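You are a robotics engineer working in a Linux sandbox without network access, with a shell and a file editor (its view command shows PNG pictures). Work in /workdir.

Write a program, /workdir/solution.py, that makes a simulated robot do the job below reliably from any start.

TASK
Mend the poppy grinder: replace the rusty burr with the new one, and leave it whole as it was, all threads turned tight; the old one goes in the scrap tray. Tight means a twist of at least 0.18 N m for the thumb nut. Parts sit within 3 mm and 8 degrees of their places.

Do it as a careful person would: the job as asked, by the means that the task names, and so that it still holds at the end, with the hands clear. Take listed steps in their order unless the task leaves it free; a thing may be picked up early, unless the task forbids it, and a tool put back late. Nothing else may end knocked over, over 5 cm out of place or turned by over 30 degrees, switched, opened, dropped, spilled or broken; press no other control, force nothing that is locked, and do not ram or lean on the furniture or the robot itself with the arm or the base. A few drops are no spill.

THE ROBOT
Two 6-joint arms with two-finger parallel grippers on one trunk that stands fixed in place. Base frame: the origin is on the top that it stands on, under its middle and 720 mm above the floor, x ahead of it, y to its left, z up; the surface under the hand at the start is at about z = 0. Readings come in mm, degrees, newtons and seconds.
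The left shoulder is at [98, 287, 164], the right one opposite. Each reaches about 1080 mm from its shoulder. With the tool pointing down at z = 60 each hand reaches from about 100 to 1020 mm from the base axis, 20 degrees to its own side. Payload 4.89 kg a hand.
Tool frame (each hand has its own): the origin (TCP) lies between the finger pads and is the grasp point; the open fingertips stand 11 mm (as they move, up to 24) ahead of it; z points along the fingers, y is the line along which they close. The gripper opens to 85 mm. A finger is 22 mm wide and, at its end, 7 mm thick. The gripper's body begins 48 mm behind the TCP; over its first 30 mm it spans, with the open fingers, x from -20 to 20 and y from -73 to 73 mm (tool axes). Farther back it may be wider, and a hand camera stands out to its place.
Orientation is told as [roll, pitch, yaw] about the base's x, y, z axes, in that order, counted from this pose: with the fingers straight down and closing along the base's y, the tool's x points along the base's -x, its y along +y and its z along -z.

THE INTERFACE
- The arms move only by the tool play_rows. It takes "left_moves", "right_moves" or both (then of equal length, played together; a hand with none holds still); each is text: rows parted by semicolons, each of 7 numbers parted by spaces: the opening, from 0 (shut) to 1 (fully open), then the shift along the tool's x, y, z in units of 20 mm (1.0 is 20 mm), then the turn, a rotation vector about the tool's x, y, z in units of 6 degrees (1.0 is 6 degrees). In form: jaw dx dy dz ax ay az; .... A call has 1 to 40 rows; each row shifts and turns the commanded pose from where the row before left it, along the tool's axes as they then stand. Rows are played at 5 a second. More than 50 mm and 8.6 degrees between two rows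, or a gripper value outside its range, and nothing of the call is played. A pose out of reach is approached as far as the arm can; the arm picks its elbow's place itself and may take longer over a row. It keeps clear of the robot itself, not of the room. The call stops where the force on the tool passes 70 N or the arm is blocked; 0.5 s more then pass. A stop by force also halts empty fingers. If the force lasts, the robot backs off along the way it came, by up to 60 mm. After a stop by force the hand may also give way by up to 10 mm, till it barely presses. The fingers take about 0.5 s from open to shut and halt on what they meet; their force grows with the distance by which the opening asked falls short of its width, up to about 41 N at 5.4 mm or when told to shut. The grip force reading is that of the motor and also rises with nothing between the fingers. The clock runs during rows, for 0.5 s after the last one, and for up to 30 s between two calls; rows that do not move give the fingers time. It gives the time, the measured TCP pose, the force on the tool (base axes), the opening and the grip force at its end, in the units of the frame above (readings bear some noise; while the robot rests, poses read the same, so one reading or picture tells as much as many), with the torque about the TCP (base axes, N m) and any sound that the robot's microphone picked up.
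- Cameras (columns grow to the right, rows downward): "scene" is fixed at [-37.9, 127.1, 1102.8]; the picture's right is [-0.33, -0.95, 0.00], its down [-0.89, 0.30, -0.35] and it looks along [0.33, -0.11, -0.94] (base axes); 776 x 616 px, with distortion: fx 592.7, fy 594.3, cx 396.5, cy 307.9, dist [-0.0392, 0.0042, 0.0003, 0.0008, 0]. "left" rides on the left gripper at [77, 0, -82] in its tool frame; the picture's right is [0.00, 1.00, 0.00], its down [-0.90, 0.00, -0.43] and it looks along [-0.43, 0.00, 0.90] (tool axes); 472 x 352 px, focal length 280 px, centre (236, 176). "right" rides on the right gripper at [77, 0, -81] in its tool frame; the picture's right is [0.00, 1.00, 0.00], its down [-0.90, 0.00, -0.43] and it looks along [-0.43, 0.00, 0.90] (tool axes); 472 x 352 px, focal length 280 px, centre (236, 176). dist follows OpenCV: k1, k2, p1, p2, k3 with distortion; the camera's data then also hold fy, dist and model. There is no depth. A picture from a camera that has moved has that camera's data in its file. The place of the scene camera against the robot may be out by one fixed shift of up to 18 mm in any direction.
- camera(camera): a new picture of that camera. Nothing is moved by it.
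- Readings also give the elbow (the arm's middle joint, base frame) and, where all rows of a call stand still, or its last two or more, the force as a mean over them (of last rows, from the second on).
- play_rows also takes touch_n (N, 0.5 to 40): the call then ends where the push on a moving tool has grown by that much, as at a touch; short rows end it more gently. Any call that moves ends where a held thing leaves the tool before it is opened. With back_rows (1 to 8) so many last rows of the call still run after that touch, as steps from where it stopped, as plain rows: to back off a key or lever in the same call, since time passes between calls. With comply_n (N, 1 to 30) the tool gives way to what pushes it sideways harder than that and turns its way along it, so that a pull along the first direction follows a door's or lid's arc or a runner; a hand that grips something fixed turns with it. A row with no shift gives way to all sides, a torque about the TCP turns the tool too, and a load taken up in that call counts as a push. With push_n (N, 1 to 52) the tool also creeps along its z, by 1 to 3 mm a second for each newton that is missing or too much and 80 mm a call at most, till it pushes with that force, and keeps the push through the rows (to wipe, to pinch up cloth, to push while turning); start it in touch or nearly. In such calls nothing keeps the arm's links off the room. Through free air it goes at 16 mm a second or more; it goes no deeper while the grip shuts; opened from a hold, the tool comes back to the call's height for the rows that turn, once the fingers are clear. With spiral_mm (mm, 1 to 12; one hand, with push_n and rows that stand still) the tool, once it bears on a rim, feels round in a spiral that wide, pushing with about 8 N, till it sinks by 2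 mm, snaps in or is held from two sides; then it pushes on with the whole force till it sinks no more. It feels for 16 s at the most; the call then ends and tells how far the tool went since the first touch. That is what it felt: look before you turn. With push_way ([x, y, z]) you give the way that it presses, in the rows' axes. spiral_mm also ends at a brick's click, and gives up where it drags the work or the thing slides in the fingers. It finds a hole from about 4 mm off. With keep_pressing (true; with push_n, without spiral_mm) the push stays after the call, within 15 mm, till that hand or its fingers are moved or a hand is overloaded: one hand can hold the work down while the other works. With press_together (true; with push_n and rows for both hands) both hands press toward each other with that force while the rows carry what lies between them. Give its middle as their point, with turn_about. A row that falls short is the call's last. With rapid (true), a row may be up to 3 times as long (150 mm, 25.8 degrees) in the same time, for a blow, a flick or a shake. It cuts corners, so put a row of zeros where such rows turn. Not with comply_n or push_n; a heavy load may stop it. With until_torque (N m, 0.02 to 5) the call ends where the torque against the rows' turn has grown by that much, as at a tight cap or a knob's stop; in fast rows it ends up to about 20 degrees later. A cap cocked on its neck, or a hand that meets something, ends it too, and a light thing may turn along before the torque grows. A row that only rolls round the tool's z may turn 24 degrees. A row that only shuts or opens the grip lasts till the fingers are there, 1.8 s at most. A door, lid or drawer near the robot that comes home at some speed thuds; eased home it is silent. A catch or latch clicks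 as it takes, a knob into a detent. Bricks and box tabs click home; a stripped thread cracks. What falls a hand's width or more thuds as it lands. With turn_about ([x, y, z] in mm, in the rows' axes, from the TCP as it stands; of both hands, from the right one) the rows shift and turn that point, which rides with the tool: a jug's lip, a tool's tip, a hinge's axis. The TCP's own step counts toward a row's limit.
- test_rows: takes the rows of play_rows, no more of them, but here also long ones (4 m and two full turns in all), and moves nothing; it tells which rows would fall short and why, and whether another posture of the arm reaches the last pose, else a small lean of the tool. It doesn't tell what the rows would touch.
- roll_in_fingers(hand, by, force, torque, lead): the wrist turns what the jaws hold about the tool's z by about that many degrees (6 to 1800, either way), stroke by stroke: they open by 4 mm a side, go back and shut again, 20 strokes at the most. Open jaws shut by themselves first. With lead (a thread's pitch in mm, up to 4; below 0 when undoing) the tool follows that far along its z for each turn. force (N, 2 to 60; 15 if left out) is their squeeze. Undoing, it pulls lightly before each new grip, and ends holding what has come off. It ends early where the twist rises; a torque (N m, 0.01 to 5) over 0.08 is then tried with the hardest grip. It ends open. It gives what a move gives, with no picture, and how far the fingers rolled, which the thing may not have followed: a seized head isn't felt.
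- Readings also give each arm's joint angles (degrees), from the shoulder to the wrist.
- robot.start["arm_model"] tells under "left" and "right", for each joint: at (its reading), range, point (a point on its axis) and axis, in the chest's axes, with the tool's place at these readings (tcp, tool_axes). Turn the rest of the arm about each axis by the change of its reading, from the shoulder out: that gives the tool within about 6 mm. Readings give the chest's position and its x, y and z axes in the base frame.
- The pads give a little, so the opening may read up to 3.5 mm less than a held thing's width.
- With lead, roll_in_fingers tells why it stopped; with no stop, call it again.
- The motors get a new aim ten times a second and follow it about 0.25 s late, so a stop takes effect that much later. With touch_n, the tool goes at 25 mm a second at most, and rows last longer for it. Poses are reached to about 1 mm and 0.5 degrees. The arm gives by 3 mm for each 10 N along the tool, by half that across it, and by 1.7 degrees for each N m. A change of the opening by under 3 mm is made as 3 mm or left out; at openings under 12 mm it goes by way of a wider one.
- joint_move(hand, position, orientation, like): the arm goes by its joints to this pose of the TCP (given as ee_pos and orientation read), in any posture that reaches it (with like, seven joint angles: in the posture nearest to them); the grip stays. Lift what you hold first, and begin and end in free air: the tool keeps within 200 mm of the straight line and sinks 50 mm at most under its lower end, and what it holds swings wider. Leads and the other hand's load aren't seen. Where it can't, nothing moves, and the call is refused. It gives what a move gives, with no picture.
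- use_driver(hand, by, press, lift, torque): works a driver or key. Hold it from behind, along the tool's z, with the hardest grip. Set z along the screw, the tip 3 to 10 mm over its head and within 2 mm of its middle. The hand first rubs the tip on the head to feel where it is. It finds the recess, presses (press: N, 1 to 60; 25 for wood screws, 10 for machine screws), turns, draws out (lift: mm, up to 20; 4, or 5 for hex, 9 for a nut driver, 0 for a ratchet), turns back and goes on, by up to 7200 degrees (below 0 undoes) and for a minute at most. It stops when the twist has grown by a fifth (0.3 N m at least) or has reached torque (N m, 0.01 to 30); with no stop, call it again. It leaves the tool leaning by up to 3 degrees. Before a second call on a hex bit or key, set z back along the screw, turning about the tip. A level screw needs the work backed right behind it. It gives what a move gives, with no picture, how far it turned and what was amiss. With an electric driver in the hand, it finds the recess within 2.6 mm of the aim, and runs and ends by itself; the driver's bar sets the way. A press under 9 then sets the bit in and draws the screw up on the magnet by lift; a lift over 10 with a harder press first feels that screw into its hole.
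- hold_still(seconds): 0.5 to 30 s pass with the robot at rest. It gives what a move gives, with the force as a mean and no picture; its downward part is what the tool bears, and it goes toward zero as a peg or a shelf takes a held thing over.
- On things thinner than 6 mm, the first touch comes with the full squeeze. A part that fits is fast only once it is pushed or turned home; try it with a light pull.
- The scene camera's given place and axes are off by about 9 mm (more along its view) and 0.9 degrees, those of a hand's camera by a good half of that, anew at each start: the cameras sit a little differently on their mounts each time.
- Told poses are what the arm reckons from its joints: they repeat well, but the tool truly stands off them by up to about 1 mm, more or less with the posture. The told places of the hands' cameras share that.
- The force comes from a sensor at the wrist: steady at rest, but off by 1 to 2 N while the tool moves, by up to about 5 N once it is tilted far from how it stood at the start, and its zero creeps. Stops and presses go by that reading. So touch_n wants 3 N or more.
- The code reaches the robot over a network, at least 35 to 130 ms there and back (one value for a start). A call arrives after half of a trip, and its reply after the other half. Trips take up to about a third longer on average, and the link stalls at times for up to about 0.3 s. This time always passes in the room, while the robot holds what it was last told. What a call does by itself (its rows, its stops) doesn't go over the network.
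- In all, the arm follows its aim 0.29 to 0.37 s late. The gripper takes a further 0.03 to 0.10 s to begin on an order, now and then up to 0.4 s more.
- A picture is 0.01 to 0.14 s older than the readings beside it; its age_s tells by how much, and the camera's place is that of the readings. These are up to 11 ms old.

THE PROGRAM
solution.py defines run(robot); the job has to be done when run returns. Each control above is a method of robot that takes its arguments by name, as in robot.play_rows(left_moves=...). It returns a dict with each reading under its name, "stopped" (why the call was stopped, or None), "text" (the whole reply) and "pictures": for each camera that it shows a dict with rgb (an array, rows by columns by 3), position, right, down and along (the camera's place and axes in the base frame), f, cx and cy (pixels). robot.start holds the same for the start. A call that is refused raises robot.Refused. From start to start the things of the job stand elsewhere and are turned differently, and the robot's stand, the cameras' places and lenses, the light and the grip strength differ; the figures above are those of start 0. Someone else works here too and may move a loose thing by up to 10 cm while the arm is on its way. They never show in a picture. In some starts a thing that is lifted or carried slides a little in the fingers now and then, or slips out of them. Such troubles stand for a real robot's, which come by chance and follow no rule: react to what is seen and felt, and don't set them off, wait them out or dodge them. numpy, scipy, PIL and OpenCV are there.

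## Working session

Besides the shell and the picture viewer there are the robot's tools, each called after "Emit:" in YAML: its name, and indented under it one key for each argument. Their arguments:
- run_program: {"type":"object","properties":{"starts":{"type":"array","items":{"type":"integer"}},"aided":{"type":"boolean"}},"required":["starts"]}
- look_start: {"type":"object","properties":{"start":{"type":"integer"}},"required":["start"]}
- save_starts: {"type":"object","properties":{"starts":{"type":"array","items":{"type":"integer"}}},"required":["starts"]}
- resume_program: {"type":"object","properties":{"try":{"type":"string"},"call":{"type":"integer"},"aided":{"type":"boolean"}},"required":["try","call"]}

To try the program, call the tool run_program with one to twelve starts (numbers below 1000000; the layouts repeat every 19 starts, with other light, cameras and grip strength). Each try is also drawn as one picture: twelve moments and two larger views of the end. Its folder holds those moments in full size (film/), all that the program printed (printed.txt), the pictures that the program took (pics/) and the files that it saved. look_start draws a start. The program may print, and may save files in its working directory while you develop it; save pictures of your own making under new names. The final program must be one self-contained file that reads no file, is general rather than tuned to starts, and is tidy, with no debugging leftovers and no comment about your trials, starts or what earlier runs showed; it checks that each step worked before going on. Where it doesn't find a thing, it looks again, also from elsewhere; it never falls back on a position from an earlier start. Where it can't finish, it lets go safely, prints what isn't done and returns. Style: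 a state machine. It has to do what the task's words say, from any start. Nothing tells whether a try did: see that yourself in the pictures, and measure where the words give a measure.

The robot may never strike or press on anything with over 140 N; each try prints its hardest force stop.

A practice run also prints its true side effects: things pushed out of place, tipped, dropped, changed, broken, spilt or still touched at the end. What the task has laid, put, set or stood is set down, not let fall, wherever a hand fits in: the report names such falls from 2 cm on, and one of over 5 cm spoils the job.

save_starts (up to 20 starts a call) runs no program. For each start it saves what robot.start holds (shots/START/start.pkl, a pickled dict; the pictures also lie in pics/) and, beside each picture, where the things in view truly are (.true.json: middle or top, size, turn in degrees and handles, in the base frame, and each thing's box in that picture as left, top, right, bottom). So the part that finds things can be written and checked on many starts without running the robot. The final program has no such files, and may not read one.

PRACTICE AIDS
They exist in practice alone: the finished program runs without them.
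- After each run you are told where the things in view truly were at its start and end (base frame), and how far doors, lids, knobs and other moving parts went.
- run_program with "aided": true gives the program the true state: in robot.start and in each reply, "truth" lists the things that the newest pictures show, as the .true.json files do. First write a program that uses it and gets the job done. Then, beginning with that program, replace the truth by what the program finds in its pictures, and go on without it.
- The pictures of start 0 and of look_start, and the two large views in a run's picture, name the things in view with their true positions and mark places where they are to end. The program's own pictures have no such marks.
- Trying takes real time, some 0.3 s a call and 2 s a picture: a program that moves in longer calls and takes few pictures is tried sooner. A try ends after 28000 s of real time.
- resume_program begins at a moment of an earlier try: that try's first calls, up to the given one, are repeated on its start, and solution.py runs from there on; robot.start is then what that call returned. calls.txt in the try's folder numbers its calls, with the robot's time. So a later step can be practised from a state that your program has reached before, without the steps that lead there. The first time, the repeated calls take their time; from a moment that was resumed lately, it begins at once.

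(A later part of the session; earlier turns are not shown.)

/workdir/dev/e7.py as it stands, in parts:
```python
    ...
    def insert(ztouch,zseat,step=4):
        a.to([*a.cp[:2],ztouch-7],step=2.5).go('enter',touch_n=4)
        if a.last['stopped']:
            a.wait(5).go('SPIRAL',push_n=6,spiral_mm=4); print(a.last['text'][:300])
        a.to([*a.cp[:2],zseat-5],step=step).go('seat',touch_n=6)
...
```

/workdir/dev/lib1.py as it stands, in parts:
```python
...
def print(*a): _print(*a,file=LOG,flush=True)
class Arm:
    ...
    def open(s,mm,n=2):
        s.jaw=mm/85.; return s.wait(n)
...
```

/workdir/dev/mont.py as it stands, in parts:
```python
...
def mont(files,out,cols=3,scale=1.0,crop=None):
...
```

Emit:
run_program:
  starts: [2,3,4,6,7,8,9,10,11,12,13,15]
  aided: true

```text
start 2: the program ran to its end; ended at 264 s after 142 calls; force stops 0; side effects: none; picture: runs/009_start2/film.png
truly, at the start (base frame, mm): new burr middle [302.0, 216.0, 37.0], turned 63.0 degrees; poppy grinder crank middle [227.0, -31.0, 96.0], turned -97.0 degrees; thrust collar middle [232.0, 10.0, 95.0], turned -97.0 degrees; thumb nut middle [232.0, 10.0, 110.0], turned -97.0 degrees; rusty burr middle [232.0, 10.0, 64.0], turned -97.0 degrees; scrap tray top [420.0, 144.0, 16.0], turned -97.0 degrees; scrap tray middle [420.0, 144.0, 23.0], turned -97.0 degrees; poppy grinder board middle [307.0, 1.0, 6.0], turned -97.0 degrees; poppy grinder middle [228.0, 11.0, 62.0], turned -97.0 degrees
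truly, at the end (base frame, mm): new burr middle [232.0, 10.0, 63.0], turned 86.0 degrees; poppy grinder crank middle [227.0, -31.0, 96.0], turned -97.0 degrees; thrust collar middle [232.0, 10.0, 95.0], turned -128.0 degrees; thumb nut middle [232.0, 10.0, 110.0], turned -30.0 degrees; rusty burr middle [420.0, 145.0, 41.0], turned -97.0 degrees; scrap tray top [420.0, 144.0, 16.0], turned -97.0 degrees; poppy grinder middle [227.0, 10.0, 62.0], turned -97.0 degrees; poppy grinder board middle [307.0, 1.0, 6.0], turned -97.0 degrees; scrap tray middle [420.0, 144.0, 23.0], turned -97.0 degrees

start 3: the program ran to its end; ended at 262 s after 141 calls; force stops 0; side effects: none; picture: runs/009_start3/film.png
truly, at the start (base frame, mm): new burr middle [224.0, 159.0, 37.0], turned 63.0 degrees; poppy grinder crank middle [223.0, -10.0, 96.0], turned -93.0 degrees; thrust collar middle [225.0, 32.0, 95.0], turned -93.0 degrees; thumb nut middle [225.0, 32.0, 110.0], turned -93.0 degrees; rusty burr middle [225.0, 32.0, 64.0], turned -93.0 degrees; scrap tray top [404.0, 177.0, 16.0], turned -93.0 degrees; scrap tray middle [404.0, 177.0, 23.0], turned -93.0 degrees; poppy grinder board middle [300.0, 28.0, 6.0], turned -93.0 degrees
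truly, at the end (base frame, mm): new burr middle [225.0, 32.0, 63.0], turned 91.0 degrees; poppy grinder crank middle [224.0, -9.0, 96.0], turned -92.0 degrees; thrust collar middle [225.0, 33.0, 95.0], turned -123.0 degrees; thumb nut middle [225.0, 32.0, 110.0], turned -12.0 degrees; rusty burr middle [403.0, 177.0, 41.0], turned -93.0 degrees; scrap tray top [404.0, 177.0, 16.0], turned -93.0 degrees; poppy grinder middle [220.0, 32.0, 62.0], turned -94.0 degrees; poppy grinder board middle [300.0, 28.0, 6.0], turned -93.0 degrees; scrap tray middle [404.0, 177.0, 23.0], turned -93.0 degrees

start 4: the program ran to its end; ended at 140 s after 81 calls; force stops 0; side effects: none; picture: runs/009_start4/film.png
truly, at the start (base frame, mm): new burr middle [276.0, 310.0, 31.0], turned -130.0 degrees; poppy grinder crank middle [240.0, 30.0, 96.0], turned -92.0 degrees; thrust collar middle [242.0, 72.0, 95.0], turned -92.0 degrees; thumb nut middle [242.0, 72.0, 110.0], turned -92.0 degrees; rusty burr middle [242.0, 72.0, 64.0], turned -92.0 degrees; scrap tray top [418.0, 220.0, 16.0], turned -92.0 degrees; poppy grinder board middle [317.0, 69.0, 6.0], turned -92.0 degrees; scrap tray middle [418.0, 220.0, 23.0], turned -92.0 degrees; poppy grinder middle [237.0, 72.0, 62.0], turned -92.0 degrees
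truly, at the end (base frame, mm): new burr middle [277.0, 311.0, 30.0], turned -115.0 degrees; poppy grinder crank middle [348.0, -3.0, 31.0], turned -92.0 degrees; thrust collar middle [413.0, -19.0, 19.0], turned -117.0 degrees; thumb nut middle [417.0, 56.0, 20.0], turned -127.0 degrees; rusty burr middle [419.0, 220.0, 41.0], turned -92.0 degrees; scrap tray top [418.0, 220.0, 16.0], turned -92.0 degrees; poppy grinder middle [237.0, 72.0, 62.0], turned -92.0 degrees; poppy grinder board middle [317.0, 69.0, 6.0], turned -92.0 degrees
STOPPED stopped in row 4 (right hand): the held thing left the tool; the commanded pose is now the measured one

start 6: the program ran to its end; ended at 157 s after 95 calls; force stops 0; side effects: none; picture: runs/009_start6/film.png
truly, at the start (base frame, mm): new burr middle [219.0, 282.0, 37.0], turned -51.0 degrees; poppy grinder crank middle [166.0, 60.0, 96.0], turned -85.0 degrees; thrust collar middle [163.0, 101.0, 95.0], turned -85.0 degrees; thumb nut middle [163.0, 101.0, 110.0], turned -85.0 degrees; rusty burr middle [163.0, 101.0, 64.0], turned -85.0 degrees; scrap tray top [320.0, 269.0, 16.0], turned -85.0 degrees; poppy grinder board middle [238.0, 107.0, 6.0], turned -85.0 degrees; poppy grinder middle [158.0, 101.0, 62.0], turned -85.0 degrees; scrap tray middle [320.0, 269.0, 23.0], turned -85.0 degrees
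truly, at the end (base frame, mm): new burr middle [163.0, 101.0, 64.0], turned -22.0 degrees; poppy grinder crank middle [274.0, -55.0, 31.0], turned -90.0 degrees; thrust collar middle [344.0, 31.0, 19.0], turned -112.0 degrees; thumb nut middle [338.0, 107.0, 20.0], turned -127.0 degrees; rusty burr middle [320.0, 270.0, 41.0], turned -85.0 degrees; scrap tray top [320.0, 269.0, 16.0], turned -85.0 degrees; poppy grinder middle [158.0, 101.0, 62.0], turned -85.0 degrees; poppy grinder board middle [238.0, 107.0, 6.0], turned -85.0 degrees; scrap tray middle [320.0, 269.0, 23.0], turned -85.0 degrees
LOST poppy grinder crank

start 7: the program ran to its end; ended at 268 s after 140 calls; force stops 0; side effects: none; picture: runs/009_start7/film.png
truly, at the start (base frame, mm): new burr middle [205.0, -35.0, 37.0], turned -101.0 degrees; poppy grinder crank middle [255.0, 33.0, 96.0], turned -95.0 degrees; thrust collar middle [258.0, 75.0, 95.0], turned -95.0 degrees; thumb nut middle [258.0, 74.0, 110.0], turned -95.0 degrees; rusty burr middle [258.0, 74.0, 64.0], turned -95.0 degrees; scrap tray top [441.0, 214.0, 16.0], turned -95.0 degrees; scrap tray middle [441.0, 214.0, 23.0], turned -95.0 degrees; poppy grinder leaflet middle [492.0, -440.0, 133.0], turned -104.0 degrees; poppy grinder board middle [333.0, 68.0, 6.0], turned -95.0 degrees; poppy grinder middle [253.0, 75.0, 62.0], turned -95.0 degrees
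truly, at the end (base frame, mm): new burr middle [258.0, 74.0, 63.0], turned -91.0 degrees; poppy grinder crank middle [256.0, 32.0, 96.0], turned -93.0 degrees; thrust collar middle [258.0, 74.0, 95.0], turned -128.0 degrees; thumb nut middle [258.0, 74.0, 110.0], turned -6.0 degrees; rusty burr middle [441.0, 214.0, 41.0], turned -95.0 degrees; scrap tray top [441.0, 214.0, 16.0], turned -95.0 degrees; poppy grinder middle [253.0, 74.0, 62.0], turned -95.0 degrees; poppy grinder board middle [333.0, 68.0, 6.0], turned -95.0 degrees; scrap tray middle [441.0, 214.0, 23.0], turned -95.0 degrees

start 8: the program ran to its end; ended at 262 s after 140 calls; force stops 0; side effects: none; picture: runs/009_start8/film.png
truly, at the start (base frame, mm): new burr middle [254.0, 254.0, 37.0], turned 43.0 degrees; poppy grinder crank middle [248.0, 9.0, 96.0], turned -90.0 degrees; thrust collar middle [248.0, 50.0, 95.0], turned -90.0 degrees; thumb nut middle [248.0, 50.0, 110.0], turned -90.0 degrees; rusty burr middle [248.0, 50.0, 64.0], turned -90.0 degrees; scrap tray top [419.0, 205.0, 16.0], turned -90.0 degrees; scrap tray middle [419.0, 205.0, 23.0], turned -90.0 degrees; poppy grinder board middle [323.0, 50.0, 6.0], turned -90.0 degrees; poppy grinder leaflet middle [546.0, -414.0, 133.0], turned -93.0 degrees
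truly, at the end (base frame, mm): new burr middle [248.0, 50.0, 63.0], turned 33.0 degrees; poppy grinder crank middle [249.0, 9.0, 96.0], turned -89.0 degrees; thrust collar middle [248.0, 51.0, 95.0], turned -122.0 degrees; thumb nut middle [248.0, 50.0, 110.0], turned -23.0 degrees; rusty burr middle [419.0, 204.0, 41.0], turned -90.0 degrees; scrap tray top [419.0, 205.0, 16.0], turned -90.0 degrees; poppy grinder middle [243.0, 50.0, 62.0], turned -90.0 degrees; poppy grinder board middle [323.0, 50.0, 6.0], turned -90.0 degrees; scrap tray middle [419.0, 205.0, 23.0], turned -90.0 degrees

start 9: the program ran to its end; ended at 268 s after 142 calls; force stops 0; side effects: none; picture: runs/009_start9/film.png
truly, at the start (base frame, mm): new burr middle [301.0, 231.0, 37.0], turned -73.0 degrees; poppy grinder crank middle [236.0, 21.0, 96.0], turned -84.0 degrees; thumb nut middle [231.0, 62.0, 110.0], turned -84.0 degrees; rusty burr middle [231.0, 62.0, 64.0], turned -84.0 degrees; scrap tray top [383.0, 235.0, 16.0], turned -84.0 degrees; poppy grinder board middle [306.0, 70.0, 6.0], turned -84.0 degrees; poppy grinder middle [226.0, 61.0, 62.0], turned -84.0 degrees; scrap tray middle [383.0, 235.0, 23.0], turned -84.0 degrees; poppy grinder leaflet middle [580.0, -399.0, 133.0], turned -83.0 degrees
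truly, at the end (base frame, mm): new burr middle [231.0, 62.0, 63.0], turned -81.0 degrees; poppy grinder crank middle [236.0, 21.0, 96.0], turned -84.0 degrees; thumb nut middle [231.0, 62.0, 110.0], turned -17.0 degrees; rusty burr middle [384.0, 235.0, 41.0], turned -84.0 degrees; scrap tray top [383.0, 235.0, 16.0], turned -84.0 degrees; poppy grinder middle [226.0, 61.0, 62.0], turned -84.0 degrees; poppy grinder board middle [306.0, 70.0, 6.0], turned -84.0 degrees; scrap tray middle [383.0, 235.0, 23.0], turned -84.0 degrees

start 10: the program ran to its end; ended at 276 s after 142 calls; force stops 0; side effects: none; picture: runs/009_start10/film.png
truly, at the start (base frame, mm): new burr middle [356.0, 327.0, 37.0], turned 142.0 degrees; poppy grinder crank middle [293.0, 114.0, 96.0], turned -90.0 degrees; thrust collar middle [293.0, 156.0, 95.0], turned -90.0 degrees; thumb nut middle [293.0, 156.0, 110.0], turned -90.0 degrees; rusty burr middle [293.0, 156.0, 64.0], turned -90.0 degrees; scrap tray top [463.0, 311.0, 16.0], turned -90.0 degrees; poppy grinder middle [288.0, 156.0, 62.0], turned -90.0 degrees; poppy grinder board middle [368.0, 156.0, 6.0], turned -90.0 degrees; scrap tray middle [463.0, 311.0, 23.0], turned -90.0 degrees
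truly, at the end (base frame, mm): new burr middle [293.0, 156.0, 63.0], turned 153.0 degrees; poppy grinder crank middle [294.0, 115.0, 96.0], turned -88.0 degrees; thumb nut middle [293.0, 156.0, 110.0], turned -17.0 degrees; rusty burr middle [463.0, 310.0, 41.0], turned -90.0 degrees; scrap tray top [463.0, 311.0, 16.0], turned -90.0 degrees; poppy grinder middle [288.0, 156.0, 62.0], turned -90.0 degrees; poppy grinder board middle [368.0, 156.0, 6.0], turned -90.0 degrees; scrap tray middle [463.0, 311.0, 23.0], turned -90.0 degrees

start 11: the program ran to its end; ended at 266 s after 138 calls; force stops 0; side effects: none; picture: runs/009_start11/film.png
truly, at the start (base frame, mm): new burr middle [231.0, 289.0, 37.0], turned 61.0 degrees; poppy grinder crank middle [288.0, 112.0, 96.0], turned -87.0 degrees; thrust collar middle [285.0, 154.0, 95.0], turned -87.0 degrees; thumb nut middle [285.0, 154.0, 110.0], turned -87.0 degrees; rusty burr middle [285.0, 154.0, 64.0], turned -87.0 degrees; scrap tray top [403.0, 316.0, 16.0], turned -113.0 degrees; poppy grinder middle [280.0, 153.0, 62.0], turned -87.0 degrees; poppy grinder board middle [360.0, 158.0, 6.0], turned -87.0 degrees; scrap tray middle [403.0, 316.0, 23.0], turned -113.0 degrees
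truly, at the end (base frame, mm): new burr middle [286.0, 153.0, 63.0], turned 35.0 degrees; poppy grinder crank middle [289.0, 112.0, 96.0], turned -86.0 degrees; thumb nut middle [285.0, 153.0, 110.0], turned 8.0 degrees; rusty burr middle [403.0, 315.0, 41.0], turned -87.0 degrees; scrap tray top [403.0, 316.0, 16.0], turned -113.0 degrees; poppy grinder middle [280.0, 153.0, 62.0], turned -87.0 degrees; poppy grinder board middle [360.0, 158.0, 6.0], turned -87.0 degrees; scrap tray middle [403.0, 316.0, 23.0], turned -113.0 degrees

start 12: the program ran to its end; ended at 284 s after 150 calls; force stops 0; side effects: none; picture: runs/009_start12/film.png
truly, at the start (base frame, mm): new burr middle [292.0, 236.0, 31.0], turned 4.0 degrees; poppy grinder crank middle [207.0, -38.0, 96.0], turned -94.0 degrees; thrust collar middle [210.0, 3.0, 95.0], turned -94.0 degrees; thumb nut middle [210.0, 3.0, 110.0], turned -94.0 degrees; rusty burr middle [210.0, 3.0, 64.0], turned -94.0 degrees; scrap tray top [391.0, 145.0, 16.0], turned -94.0 degrees; scrap tray middle [391.0, 145.0, 23.0], turned -94.0 degrees; poppy grinder board middle [284.0, -2.0, 6.0], turned -94.0 degrees
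truly, at the end (base frame, mm): new burr middle [210.0, 3.0, 63.0], turned 30.0 degrees; poppy grinder crank middle [209.0, -39.0, 96.0], turned -92.0 degrees; thrust collar middle [210.0, 4.0, 95.0], turned -125.0 degrees; thumb nut middle [210.0, 3.0, 110.0], turned -9.0 degrees; rusty burr middle [391.0, 144.0, 41.0], turned -94.0 degrees; scrap tray top [391.0, 145.0, 16.0], turned -94.0 degrees; poppy grinder middle [205.0, 4.0, 62.0], turned -94.0 degrees; poppy grinder board middle [285.0, -2.0, 6.0], turned -94.0 degrees; scrap tray middle [391.0, 145.0, 23.0], turned -94.0 degrees

start 13: the program ran to its end; ended at 145 s after 82 calls; force stops 0; side effects: none; picture: runs/009_start13/film.png
truly, at the start (base frame, mm): new burr middle [226.0, 310.0, 37.0], turned -10.0 degrees; poppy grinder crank middle [212.0, 54.0, 96.0], turned -87.0 degrees; thrust collar middle [210.0, 96.0, 95.0], turned -87.0 degrees; thumb nut middle [210.0, 96.0, 110.0], turned -87.0 degrees; rusty burr middle [210.0, 96.0, 64.0], turned -87.0 degrees; scrap tray top [372.0, 259.0, 16.0], turned -87.0 degrees; poppy grinder board middle [285.0, 100.0, 6.0], turned -87.0 degrees; poppy grinder middle [205.0, 96.0, 62.0], turned -87.0 degrees; scrap tray middle [372.0, 259.0, 23.0], turned -87.0 degrees
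truly, at the end (base frame, mm): new burr middle [177.0, 280.0, 37.0], turned -13.0 degrees; poppy grinder crank middle [321.0, 29.0, 31.0], turned -87.0 degrees; thrust collar middle [388.0, 19.0, 19.0], turned -120.0 degrees; thumb nut middle [385.0, 93.0, 20.0], turned -127.0 degrees; rusty burr middle [373.0, 258.0, 41.0], turned -87.0 degrees; scrap tray top [372.0, 259.0, 16.0], turned -87.0 degrees; poppy grinder middle [205.0, 95.0, 62.0], turned -87.0 degrees; poppy grinder board middle [285.0, 99.0, 6.0], turned -87.0 degrees
LOST new burr

start 15: the program ran to its end; ended at 270 s after 142 calls; force stops 0; side effects: none; picture: runs/009_start15/film.png
truly, at the start (base frame, mm): new burr middle [285.0, 187.0, 37.0], turned -168.0 degrees; poppy grinder crank middle [265.0, 34.0, 96.0], turned -91.0 degrees; thumb nut middle [266.0, 75.0, 110.0], turned -91.0 degrees; rusty burr middle [266.0, 75.0, 64.0], turned -91.0 degrees; scrap tray top [437.0, 229.0, 16.0], turned -91.0 degrees; poppy grinder board middle [341.0, 75.0, 6.0], turned -91.0 degrees; poppy grinder middle [261.0, 75.0, 62.0], turned -91.0 degrees; scrap tray middle [437.0, 229.0, 23.0], turned -91.0 degrees
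truly, at the end (base frame, mm): new burr middle [266.0, 76.0, 63.0], turned -149.0 degrees; poppy grinder crank middle [265.0, 34.0, 96.0], turned -91.0 degrees; thrust collar middle [266.0, 76.0, 95.0], turned -122.0 degrees; thumb nut middle [266.0, 75.0, 110.0], turned -23.0 degrees; rusty burr middle [439.0, 228.0, 41.0], turned -91.0 degrees; scrap tray top [438.0, 229.0, 16.0], turned -91.0 degrees; poppy grinder middle [261.0, 75.0, 62.0], turned -91.0 degrees; poppy grinder board middle [341.0, 75.0, 6.0], turned -91.0 degrees; scrap tray middle [438.0, 229.0, 23.0], turned -91.0 degrees
```

```bash
cd /workdir; grep -E 'MOVED|SPIRAL|CAUGHT|ERR' runs/009_*/log.txt | grep -v '93.0\] [56]' | cut -c1-170
```

```text
runs/009_start11/log.txt:SPIRAL         166.4 285.6 152.3 102.6 | 0.0 0.6 -84.0 | e 0.2 -1.5 -9.5 | F -0.8 0.1 0.1 | T 0.1 -0.02 0.0 | g 31.3 31.7 stopped in row 5 (right
runs/009_start12/log.txt:   MOVED new burr [210.0, 4.0, 84.0] [210.0, 4.0, 64.0] 0
runs/009_start12/log.txt:SPIRAL         180.1 210.4 3.0 101.8 | -0.5 -0.3 -90.8 | e -0.2 -0.2 -10.0 | F -0.5 1.0 0.2 | T 0.03 0.0 -0.01 | g 31.2 37.8 stopped in row 5 (ri
runs/009_start12/log.txt:   MOVED poppy grinder crank [210.0, -39.0, 96.0] [210.0, -40.0, 93.0] 7
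runs/009_start13/log.txt:ERR LOST new burr
runs/009_start15/log.txt:SPIRAL         165.6 265.2 74.3 102.5 | 0.0 0.6 -87.9 | e -1.2 -1.4 -9.8 | F 0.8 0.3 0.7 | T 0.13 0.07 0.0 | g 31.3 43.8 stopped in row 5 (right 
runs/009_start2/log.txt:   MOVED new burr [232.0, 10.0, 84.0] [232.0, 10.0, 64.0] 0
runs/009_start4/log.txt:ERR STOPPED stopped in row 4 (right hand): the held thing left the tool; the commanded pose is now the measured one
runs/009_start6/log.txt:   MOVED poppy grinder crank [277.0, 38.0, 31.0] [274.0, -30.0, 31.0] 0
runs/009_start6/log.txt:ERR LOST poppy grinder crank
runs/009_start7/log.txt:   MOVED new burr [258.0, 74.0, 84.0] [258.0, 74.0, 64.0] 0
runs/009_start7/log.txt:SPIRAL         167.5 258.2 73.0 102.1 | -0.1 -0.1 -92.0 | e 0.1 -1.5 -11.0 | F -0.3 -0.1 1.0 | T -0.01 -0.04 0.03 | g 31.3 29.3 stopped in row 5 (
runs/009_start8/log.txt:   MOVED new burr [249.0, 50.0, 84.0] [248.0, 50.0, 64.0] 0
runs/009_start9/log.txt:   MOVED new burr [231.0, 62.0, 84.0] [231.0, 62.0, 64.0] 0
runs/009_start9/log.txt:SPIRAL         164.8 231.3 61.0 102.4 | 0.2 0.6 -81.1 | e -0.4 -1.0 -10.5 | F -0.2 0.8 0.2 | T 0.04 -0.05 0.0 | g 31.2 30.3 stopped in row 5 (righ
```

```bash
cd /workdir/runs; c(){ cut -c1-150; }; echo == 4; grep -B9 -A1 'held thing left' 009_start4/log.txt | head -12| c; echo == 6;  grep -B9 ERR 009_start6/log.txt | c; echo == 13; grep -B9 ERR 009_start13/log.txt | c; for s in 2 9; do echo == $s; grep -B8 'MOVED new' 009_start$s/log.txt | c; done; for d in 009_*; do echo $d $(grep -c tight $d/log.txt) $(grep tight $d/log.txt | awk -F'|' '{split($5,a," "); printf "%s ",a[4]}'); done
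```

```text
== 4
      # new burr 276.0 310.0 31.0 yaw -130.0 tilt 22 [-3.0, 64.0]
new            124.8 275.3 310.9 149.4 | 0.1 0.4 130.2 | e -0.7 0.9 -0.6 | F -0.1 -0.1 0.1 | T 0.02 -0.01 0.02 | g 84.8 0.1  
      # new burr 276.0 310.0 31.0 yaw -130.0 tilt 22 [-3.0, 64.0]
new            126.9 275.2 310.8 149.2 | -0.1 0.2 0.0 | e -0.8 0.8 -0.8 | F -0.2 -0.4 -0.1 | T 0.05 -0.02 0.01 | g 84.8 0.0  
      # new burr 276.0 310.0 31.0 yaw -130.0 tilt 22 [-3.0, 64.0]
tilted         128.2 276.4 342.0 109.0 | -22.1 -0.1 -1.9 | e -0.7 0.2 -0.8 | F 1.6 0.1 0.3 | T -0.02 0.21 -0.05 | g 84.8 0.0  
      # new burr 276.0 310.0 31.0 yaw -130.0 tilt 22 [-3.0, 64.0]
neck           130.9 276.3 319.9 55.0 | -22.1 0.0 -1.9 | e -0.1 -0.2 -1.0 | F 1.3 0.1 0.3 | T -0.08 0.25 -0.06 | g 23.5 34.8  
      # new burr 276.0 310.0 31.0 yaw -129.0 tilt 22 [-3.0, 64.0]
carry          132.4 301.4 263.1 116.8 | -12.9 -0.1 -1.9 | e -34.6 79.3 41.8 | F 1.2 0.5 0.0 | T -0.08 0.19 -0.02 | g 0.0 27.5 stopped in row 4 (right
t: 132.4
--
== 6
seat           142.4 163.1 101.5 101.6 | 0.0 0.1 8.1 | e 0.1 0.5 4.6 | F -0.2 0.0 -1.4 | T 0.0 -0.03 -0.01 | g 16.1 31.8 stopped in row 15 (right hand
      # new burr 163.0 101.0 64.0 yaw -22.0 tilt 0 [39.0, 88.0]
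up             144.2 163.1 101.3 159.8 | 0.0 0.0 8.1 | e 0.1 0.3 -0.2 | F -0.3 -0.1 -0.3 | T 0.0 -0.03 -0.05 | g 35.6 0.1  
      # new burr 163.0 101.0 64.0 yaw -22.0 tilt 0 [39.0, 88.0]
to  crank      146.9 273.3 79.6 91.5 | -0.1 0.2 -84.9 | e -0.1 0.5 -0.5 | F -0.1 -0.1 0.4 | T 0.01 0.0 -0.01 | g 55.6 0.0  
      # nder crank 274.0 -30.0 31.0 yaw -88.0 tilt 0 [12.0, 50.0]
   MOVED poppy grinder crank [277.0, 38.0, 31.0] [274.0, -30.0, 31.0] 0
grip           149.6 272.2 12.3 36.8 | 0.2 0.0 -87.8 | e -0.4 1.0 -0.2 | F -0.2 -0.2 0.2 | T 0.02 -0.02 -0.03 | g 0.0 25.7  
      # nder crank 274.0 -55.0 31.0 yaw -90.0 tilt 0 [12.0, 50.0]
ERR LOST poppy grinder crank
== 13
      # new burr 226.0 310.0 37.0 yaw -10.0 tilt 0 [12.0, 61.0]
new            128.9 225.3 310.8 149.1 | -0.1 0.0 -0.2 | e -0.7 0.8 -0.9 | F 0.1 0.5 0.9 | T -0.07 0.03 0.02 | g 84.6 0.1  
      # new burr 226.0 310.0 37.0 yaw -10.0 tilt 0 [12.0, 61.0]
new            130.9 226.1 310.9 124.4 | -0.2 -0.2 109.9 | e 0.1 0.9 -0.6 | F -0.3 0.3 -0.6 | T -0.03 -0.05 0.03 | g 49.9 0.1  
      # new burr 226.0 310.0 37.0 yaw -10.0 tilt 0 [12.0, 61.0]
neck           133.7 226.0 310.5 62.6 | -0.2 -0.2 109.8 | e 0.0 0.5 -0.4 | F 0.1 0.1 0.0 | T -0.02 0.02 0.02 | g 0.0 22.2  
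      # new burr 177.0 280.0 37.0 yaw -13.0 tilt 0 [12.0, 61.0]
hex            136.9 225.9 310.3 74.2 | -0.2 -0.2 19.8 | e -0.1 0.3 -0.8 | F 0.0 -0.1 0.1 | T 0.02 0.0 0.02 | g 0.0 28.6  
      # new burr 177.0 280.0 37.0 yaw -13.0 tilt 0 [12.0, 61.0]
ERR LOST new burr
== 2
go             139.9 230.6 10.1 179.2 | 0.1 0.0 -4.0 | e -1.4 0.1 -1.8 | F -0.2 1.0 -2.8 | T -0.12 -0.01 0.01 | g 15.9 41.3  
fix            140.8 232.6 9.9 181.6 | 0.1 0.0 -4.1 | e 0.6 -0.1 0.6 | F 0.2 0.7 -3.0 | T -0.1 0.05 0.0 | g 15.9 41.2  
      # new burr 233.0 10.0 144.0 yaw 86.0 tilt 0 [119.0, 168.0]
enter          142.8 232.6 10.1 168.6 | 0.0 0.0 -4.1 | e 0.6 0.1 0.6 | F 0.2 -0.1 -2.5 | T 0.02 0.03 0.0 | g 15.9 40.9  
seat           145.8 232.4 9.9 121.7 | 0.1 0.0 -4.1 | e 0.4 -0.1 24.7 | F 0.9 0.2 -2.1 | T 0.0 0.14 0.01 | g 15.9 40.7 stopped in row 12 (right hand):
      # new burr 232.0 10.0 84.0 yaw 86.0 tilt 1 [59.0, 108.0]
up             147.3 232.2 9.4 159.8 | 0.1 0.0 -4.1 | e 0.2 -0.6 -0.2 | F 0.4 -0.6 -1.6 | T 0.08 0.06 0.0 | g 36.3 0.0  
      # new burr 232.0 10.0 64.0 yaw 86.0 tilt 0 [39.0, 88.0]
   MOVED new burr [232.0, 10.0, 84.0] [232.0, 10.0, 64.0] 0
== 9
go             139.8 231.4 61.5 180.7 | 0.0 0.1 9.0 | e 0.4 -0.5 -0.3 | F 0.2 0.6 -1.0 | T -0.08 0.05 0.01 | g 16.1 30.4  
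fix            140.7 231.1 62.4 180.9 | 0.0 0.1 9.0 | e 0.1 0.4 -0.1 | F 0.1 0.1 -1.3 | T -0.01 0.03 0.01 | g 16.1 30.7  
      # new burr 231.0 62.0 137.0 yaw -81.0 tilt 0 [113.0, 162.0]
enter          142.7 230.6 62.2 168.0 | 0.0 0.1 9.0 | e -0.4 0.2 -0.0 | F 0.3 0.2 -1.3 | T 0.0 0.01 0.02 | g 16.1 31.0  
seat           145.4 230.8 62.2 126.9 | 0.0 0.2 9.0 | e -0.2 0.2 29.9 | F -0.3 -0.3 -1.3 | T 0.06 -0.04 0.02 | g 16.1 31.0 stopped in row 11 (right ha
      # new burr 231.0 62.0 84.0 yaw -81.0 tilt 1 [59.0, 108.0]
up             147.0 231.1 61.6 160.4 | 0.0 -0.4 9.0 | e 0.1 -0.4 0.4 | F -0.2 -0.4 0.3 | T 0.05 -0.01 0.03 | g 35.6 0.0  
      # new burr 231.0 62.0 64.0 yaw -81.0 tilt 0 [39.0, 88.0]
   MOVED new burr [231.0, 62.0, 84.0] [231.0, 62.0, 64.0] 0
009_start10 6 0.09 0.14 0.18 0.15 0.25 0.41
009_start11 3 0.19 0.22 0.31
009_start12 5 0.06 0.17 0.19 0.25 0.31
009_start13 0
009_start15 6 0.07 0.15 0.21 0.24 0.29 0.35
009_start2 6 0.09 0.17 0.27 0.2 0.25 0.54
009_start3 6 0.08 0.15 0.17 0.21 0.26 0.32
009_start4 0
009_start6 0
009_start7 4 0.1 0.19 0.24 0.36
009_start8 5 0.18 0.23 0.27 0.28 0.44
009_start9 5 0.09 0.21 0.29 0.29 0.42
```

```bash
cd /workdir; cat > dev/data.py <<'EOF'
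import pickle,glob,numpy as np,cv2,os
def load(run,pat='*'):
    return [pickle.load(open(f,'rb')) for f in sorted(glob.glob(f'/workdir/runs/{run}/s_*{pat}.pkl'))]
def tr(s,name):
    for t in s['truth'] or []:
        if t['name'].endswith(name) and 'centre' in t: return t
def proj(p,X):
    d=np.asarray(X)-p['position']; return np.array([p['cx']+p['f']*(d@p['right'])/(d@p['along']),p['cy']+p['f']*(d@p['down'])/(d@p['along'])])
def crop(s,X,mm,size=300):
    p=s['pic']; u=proj(p,X); r=mm*p['f']/((np.asarray(X)-p['position'])@p['along']); k=size/2/r
    M=np.array([[k,0,size/2-k*u[0]],[0,k,size/2-k*u[1]]]); return cv2.warpAffine(p['rgb'][:,:,::-1],M,(size,size),flags=cv2.INTER_CUBIC)
RUNS=sorted(os.path.basename(d) for d in glob.glob('/workdir/runs/00[89]_*'))
EOF
python3 - <<'EOF'
import sys; sys.path.insert(0,'dev')
from data import *; from mont import mont
print([s['name'] for s in load('009_start2')])
print({r:(load(r,'ov0')[0]['pic']['f'],'dist' in load(r,'ov0')[0]['pic']) for r in RUNS})
ims=[]
for r in ['009_start2','009_start7','009_start11','009_start12']:
    ss=[s for s in load(r) if s['name'][3:] in('new','hold_neck','new_t')][1:5]+[load(r,'hold_burr')[-2]]
    ims+=[crop(s,tr(s,'new burr')['centre'],38) for s in ss[:5]]
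    s=load(r,'tray')[0]; ims.append(crop(s,tr(s,'tray')['centre'],75))
mont(ims,'tmp/m.png',6,1)
EOF
```

```text
['00_ov0', '01_ov1', '02_cal', '03_cal', '04_cal', '05_cal', '06_cal', '07_hold_nut', '08_hold_nut', '09_put_nut', '10_stack_collar', '11_hold_collar', '12_hold_collar', '13_put_collar', '14_stack_crank', '15_hold_crank', '16_hold_crank', '17_put_crank', '18_stack_old', '19_hold_burr', '20_tray', '21_tray', '22_hold_burr', '23_put_burr', '24_new', '25_new', '26_new', '27_new', '28_hold_neck', '29_hold_burr', '30_hold_burr', '31_seated', '32_stack_new', '33_see_crank', '34_hold_crank', '35_hold_crank', '36_seated', '37_stack_crank', '38_see_collar', '39_hold_collar', '40_hold_collar', '41_seated', '42_stack_collar', '43_see_nut', '44_hold_nut', '45_hold_nut', '46_seated', '47_nut', '48_nut', '49_end']
{'008_start0': (280.2, False), '008_start1': (280.2, False), '008_start14': (280.2, False), '008_start5': (280.2, False), '009_start10': (280.2, False), '009_start11': (280.2, False), '009_start12': (280.2, False), '009_start13': (280.2, False), '009_start15': (280.2, False), '009_start2': (280.2, False), '009_start3': (280.2, False), '009_start4': (280.2, False), '009_start6': (280.2, False), '009_start7': (280.2, False), '009_start8': (280.2, False), '009_start9': (280.2, False)}
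```

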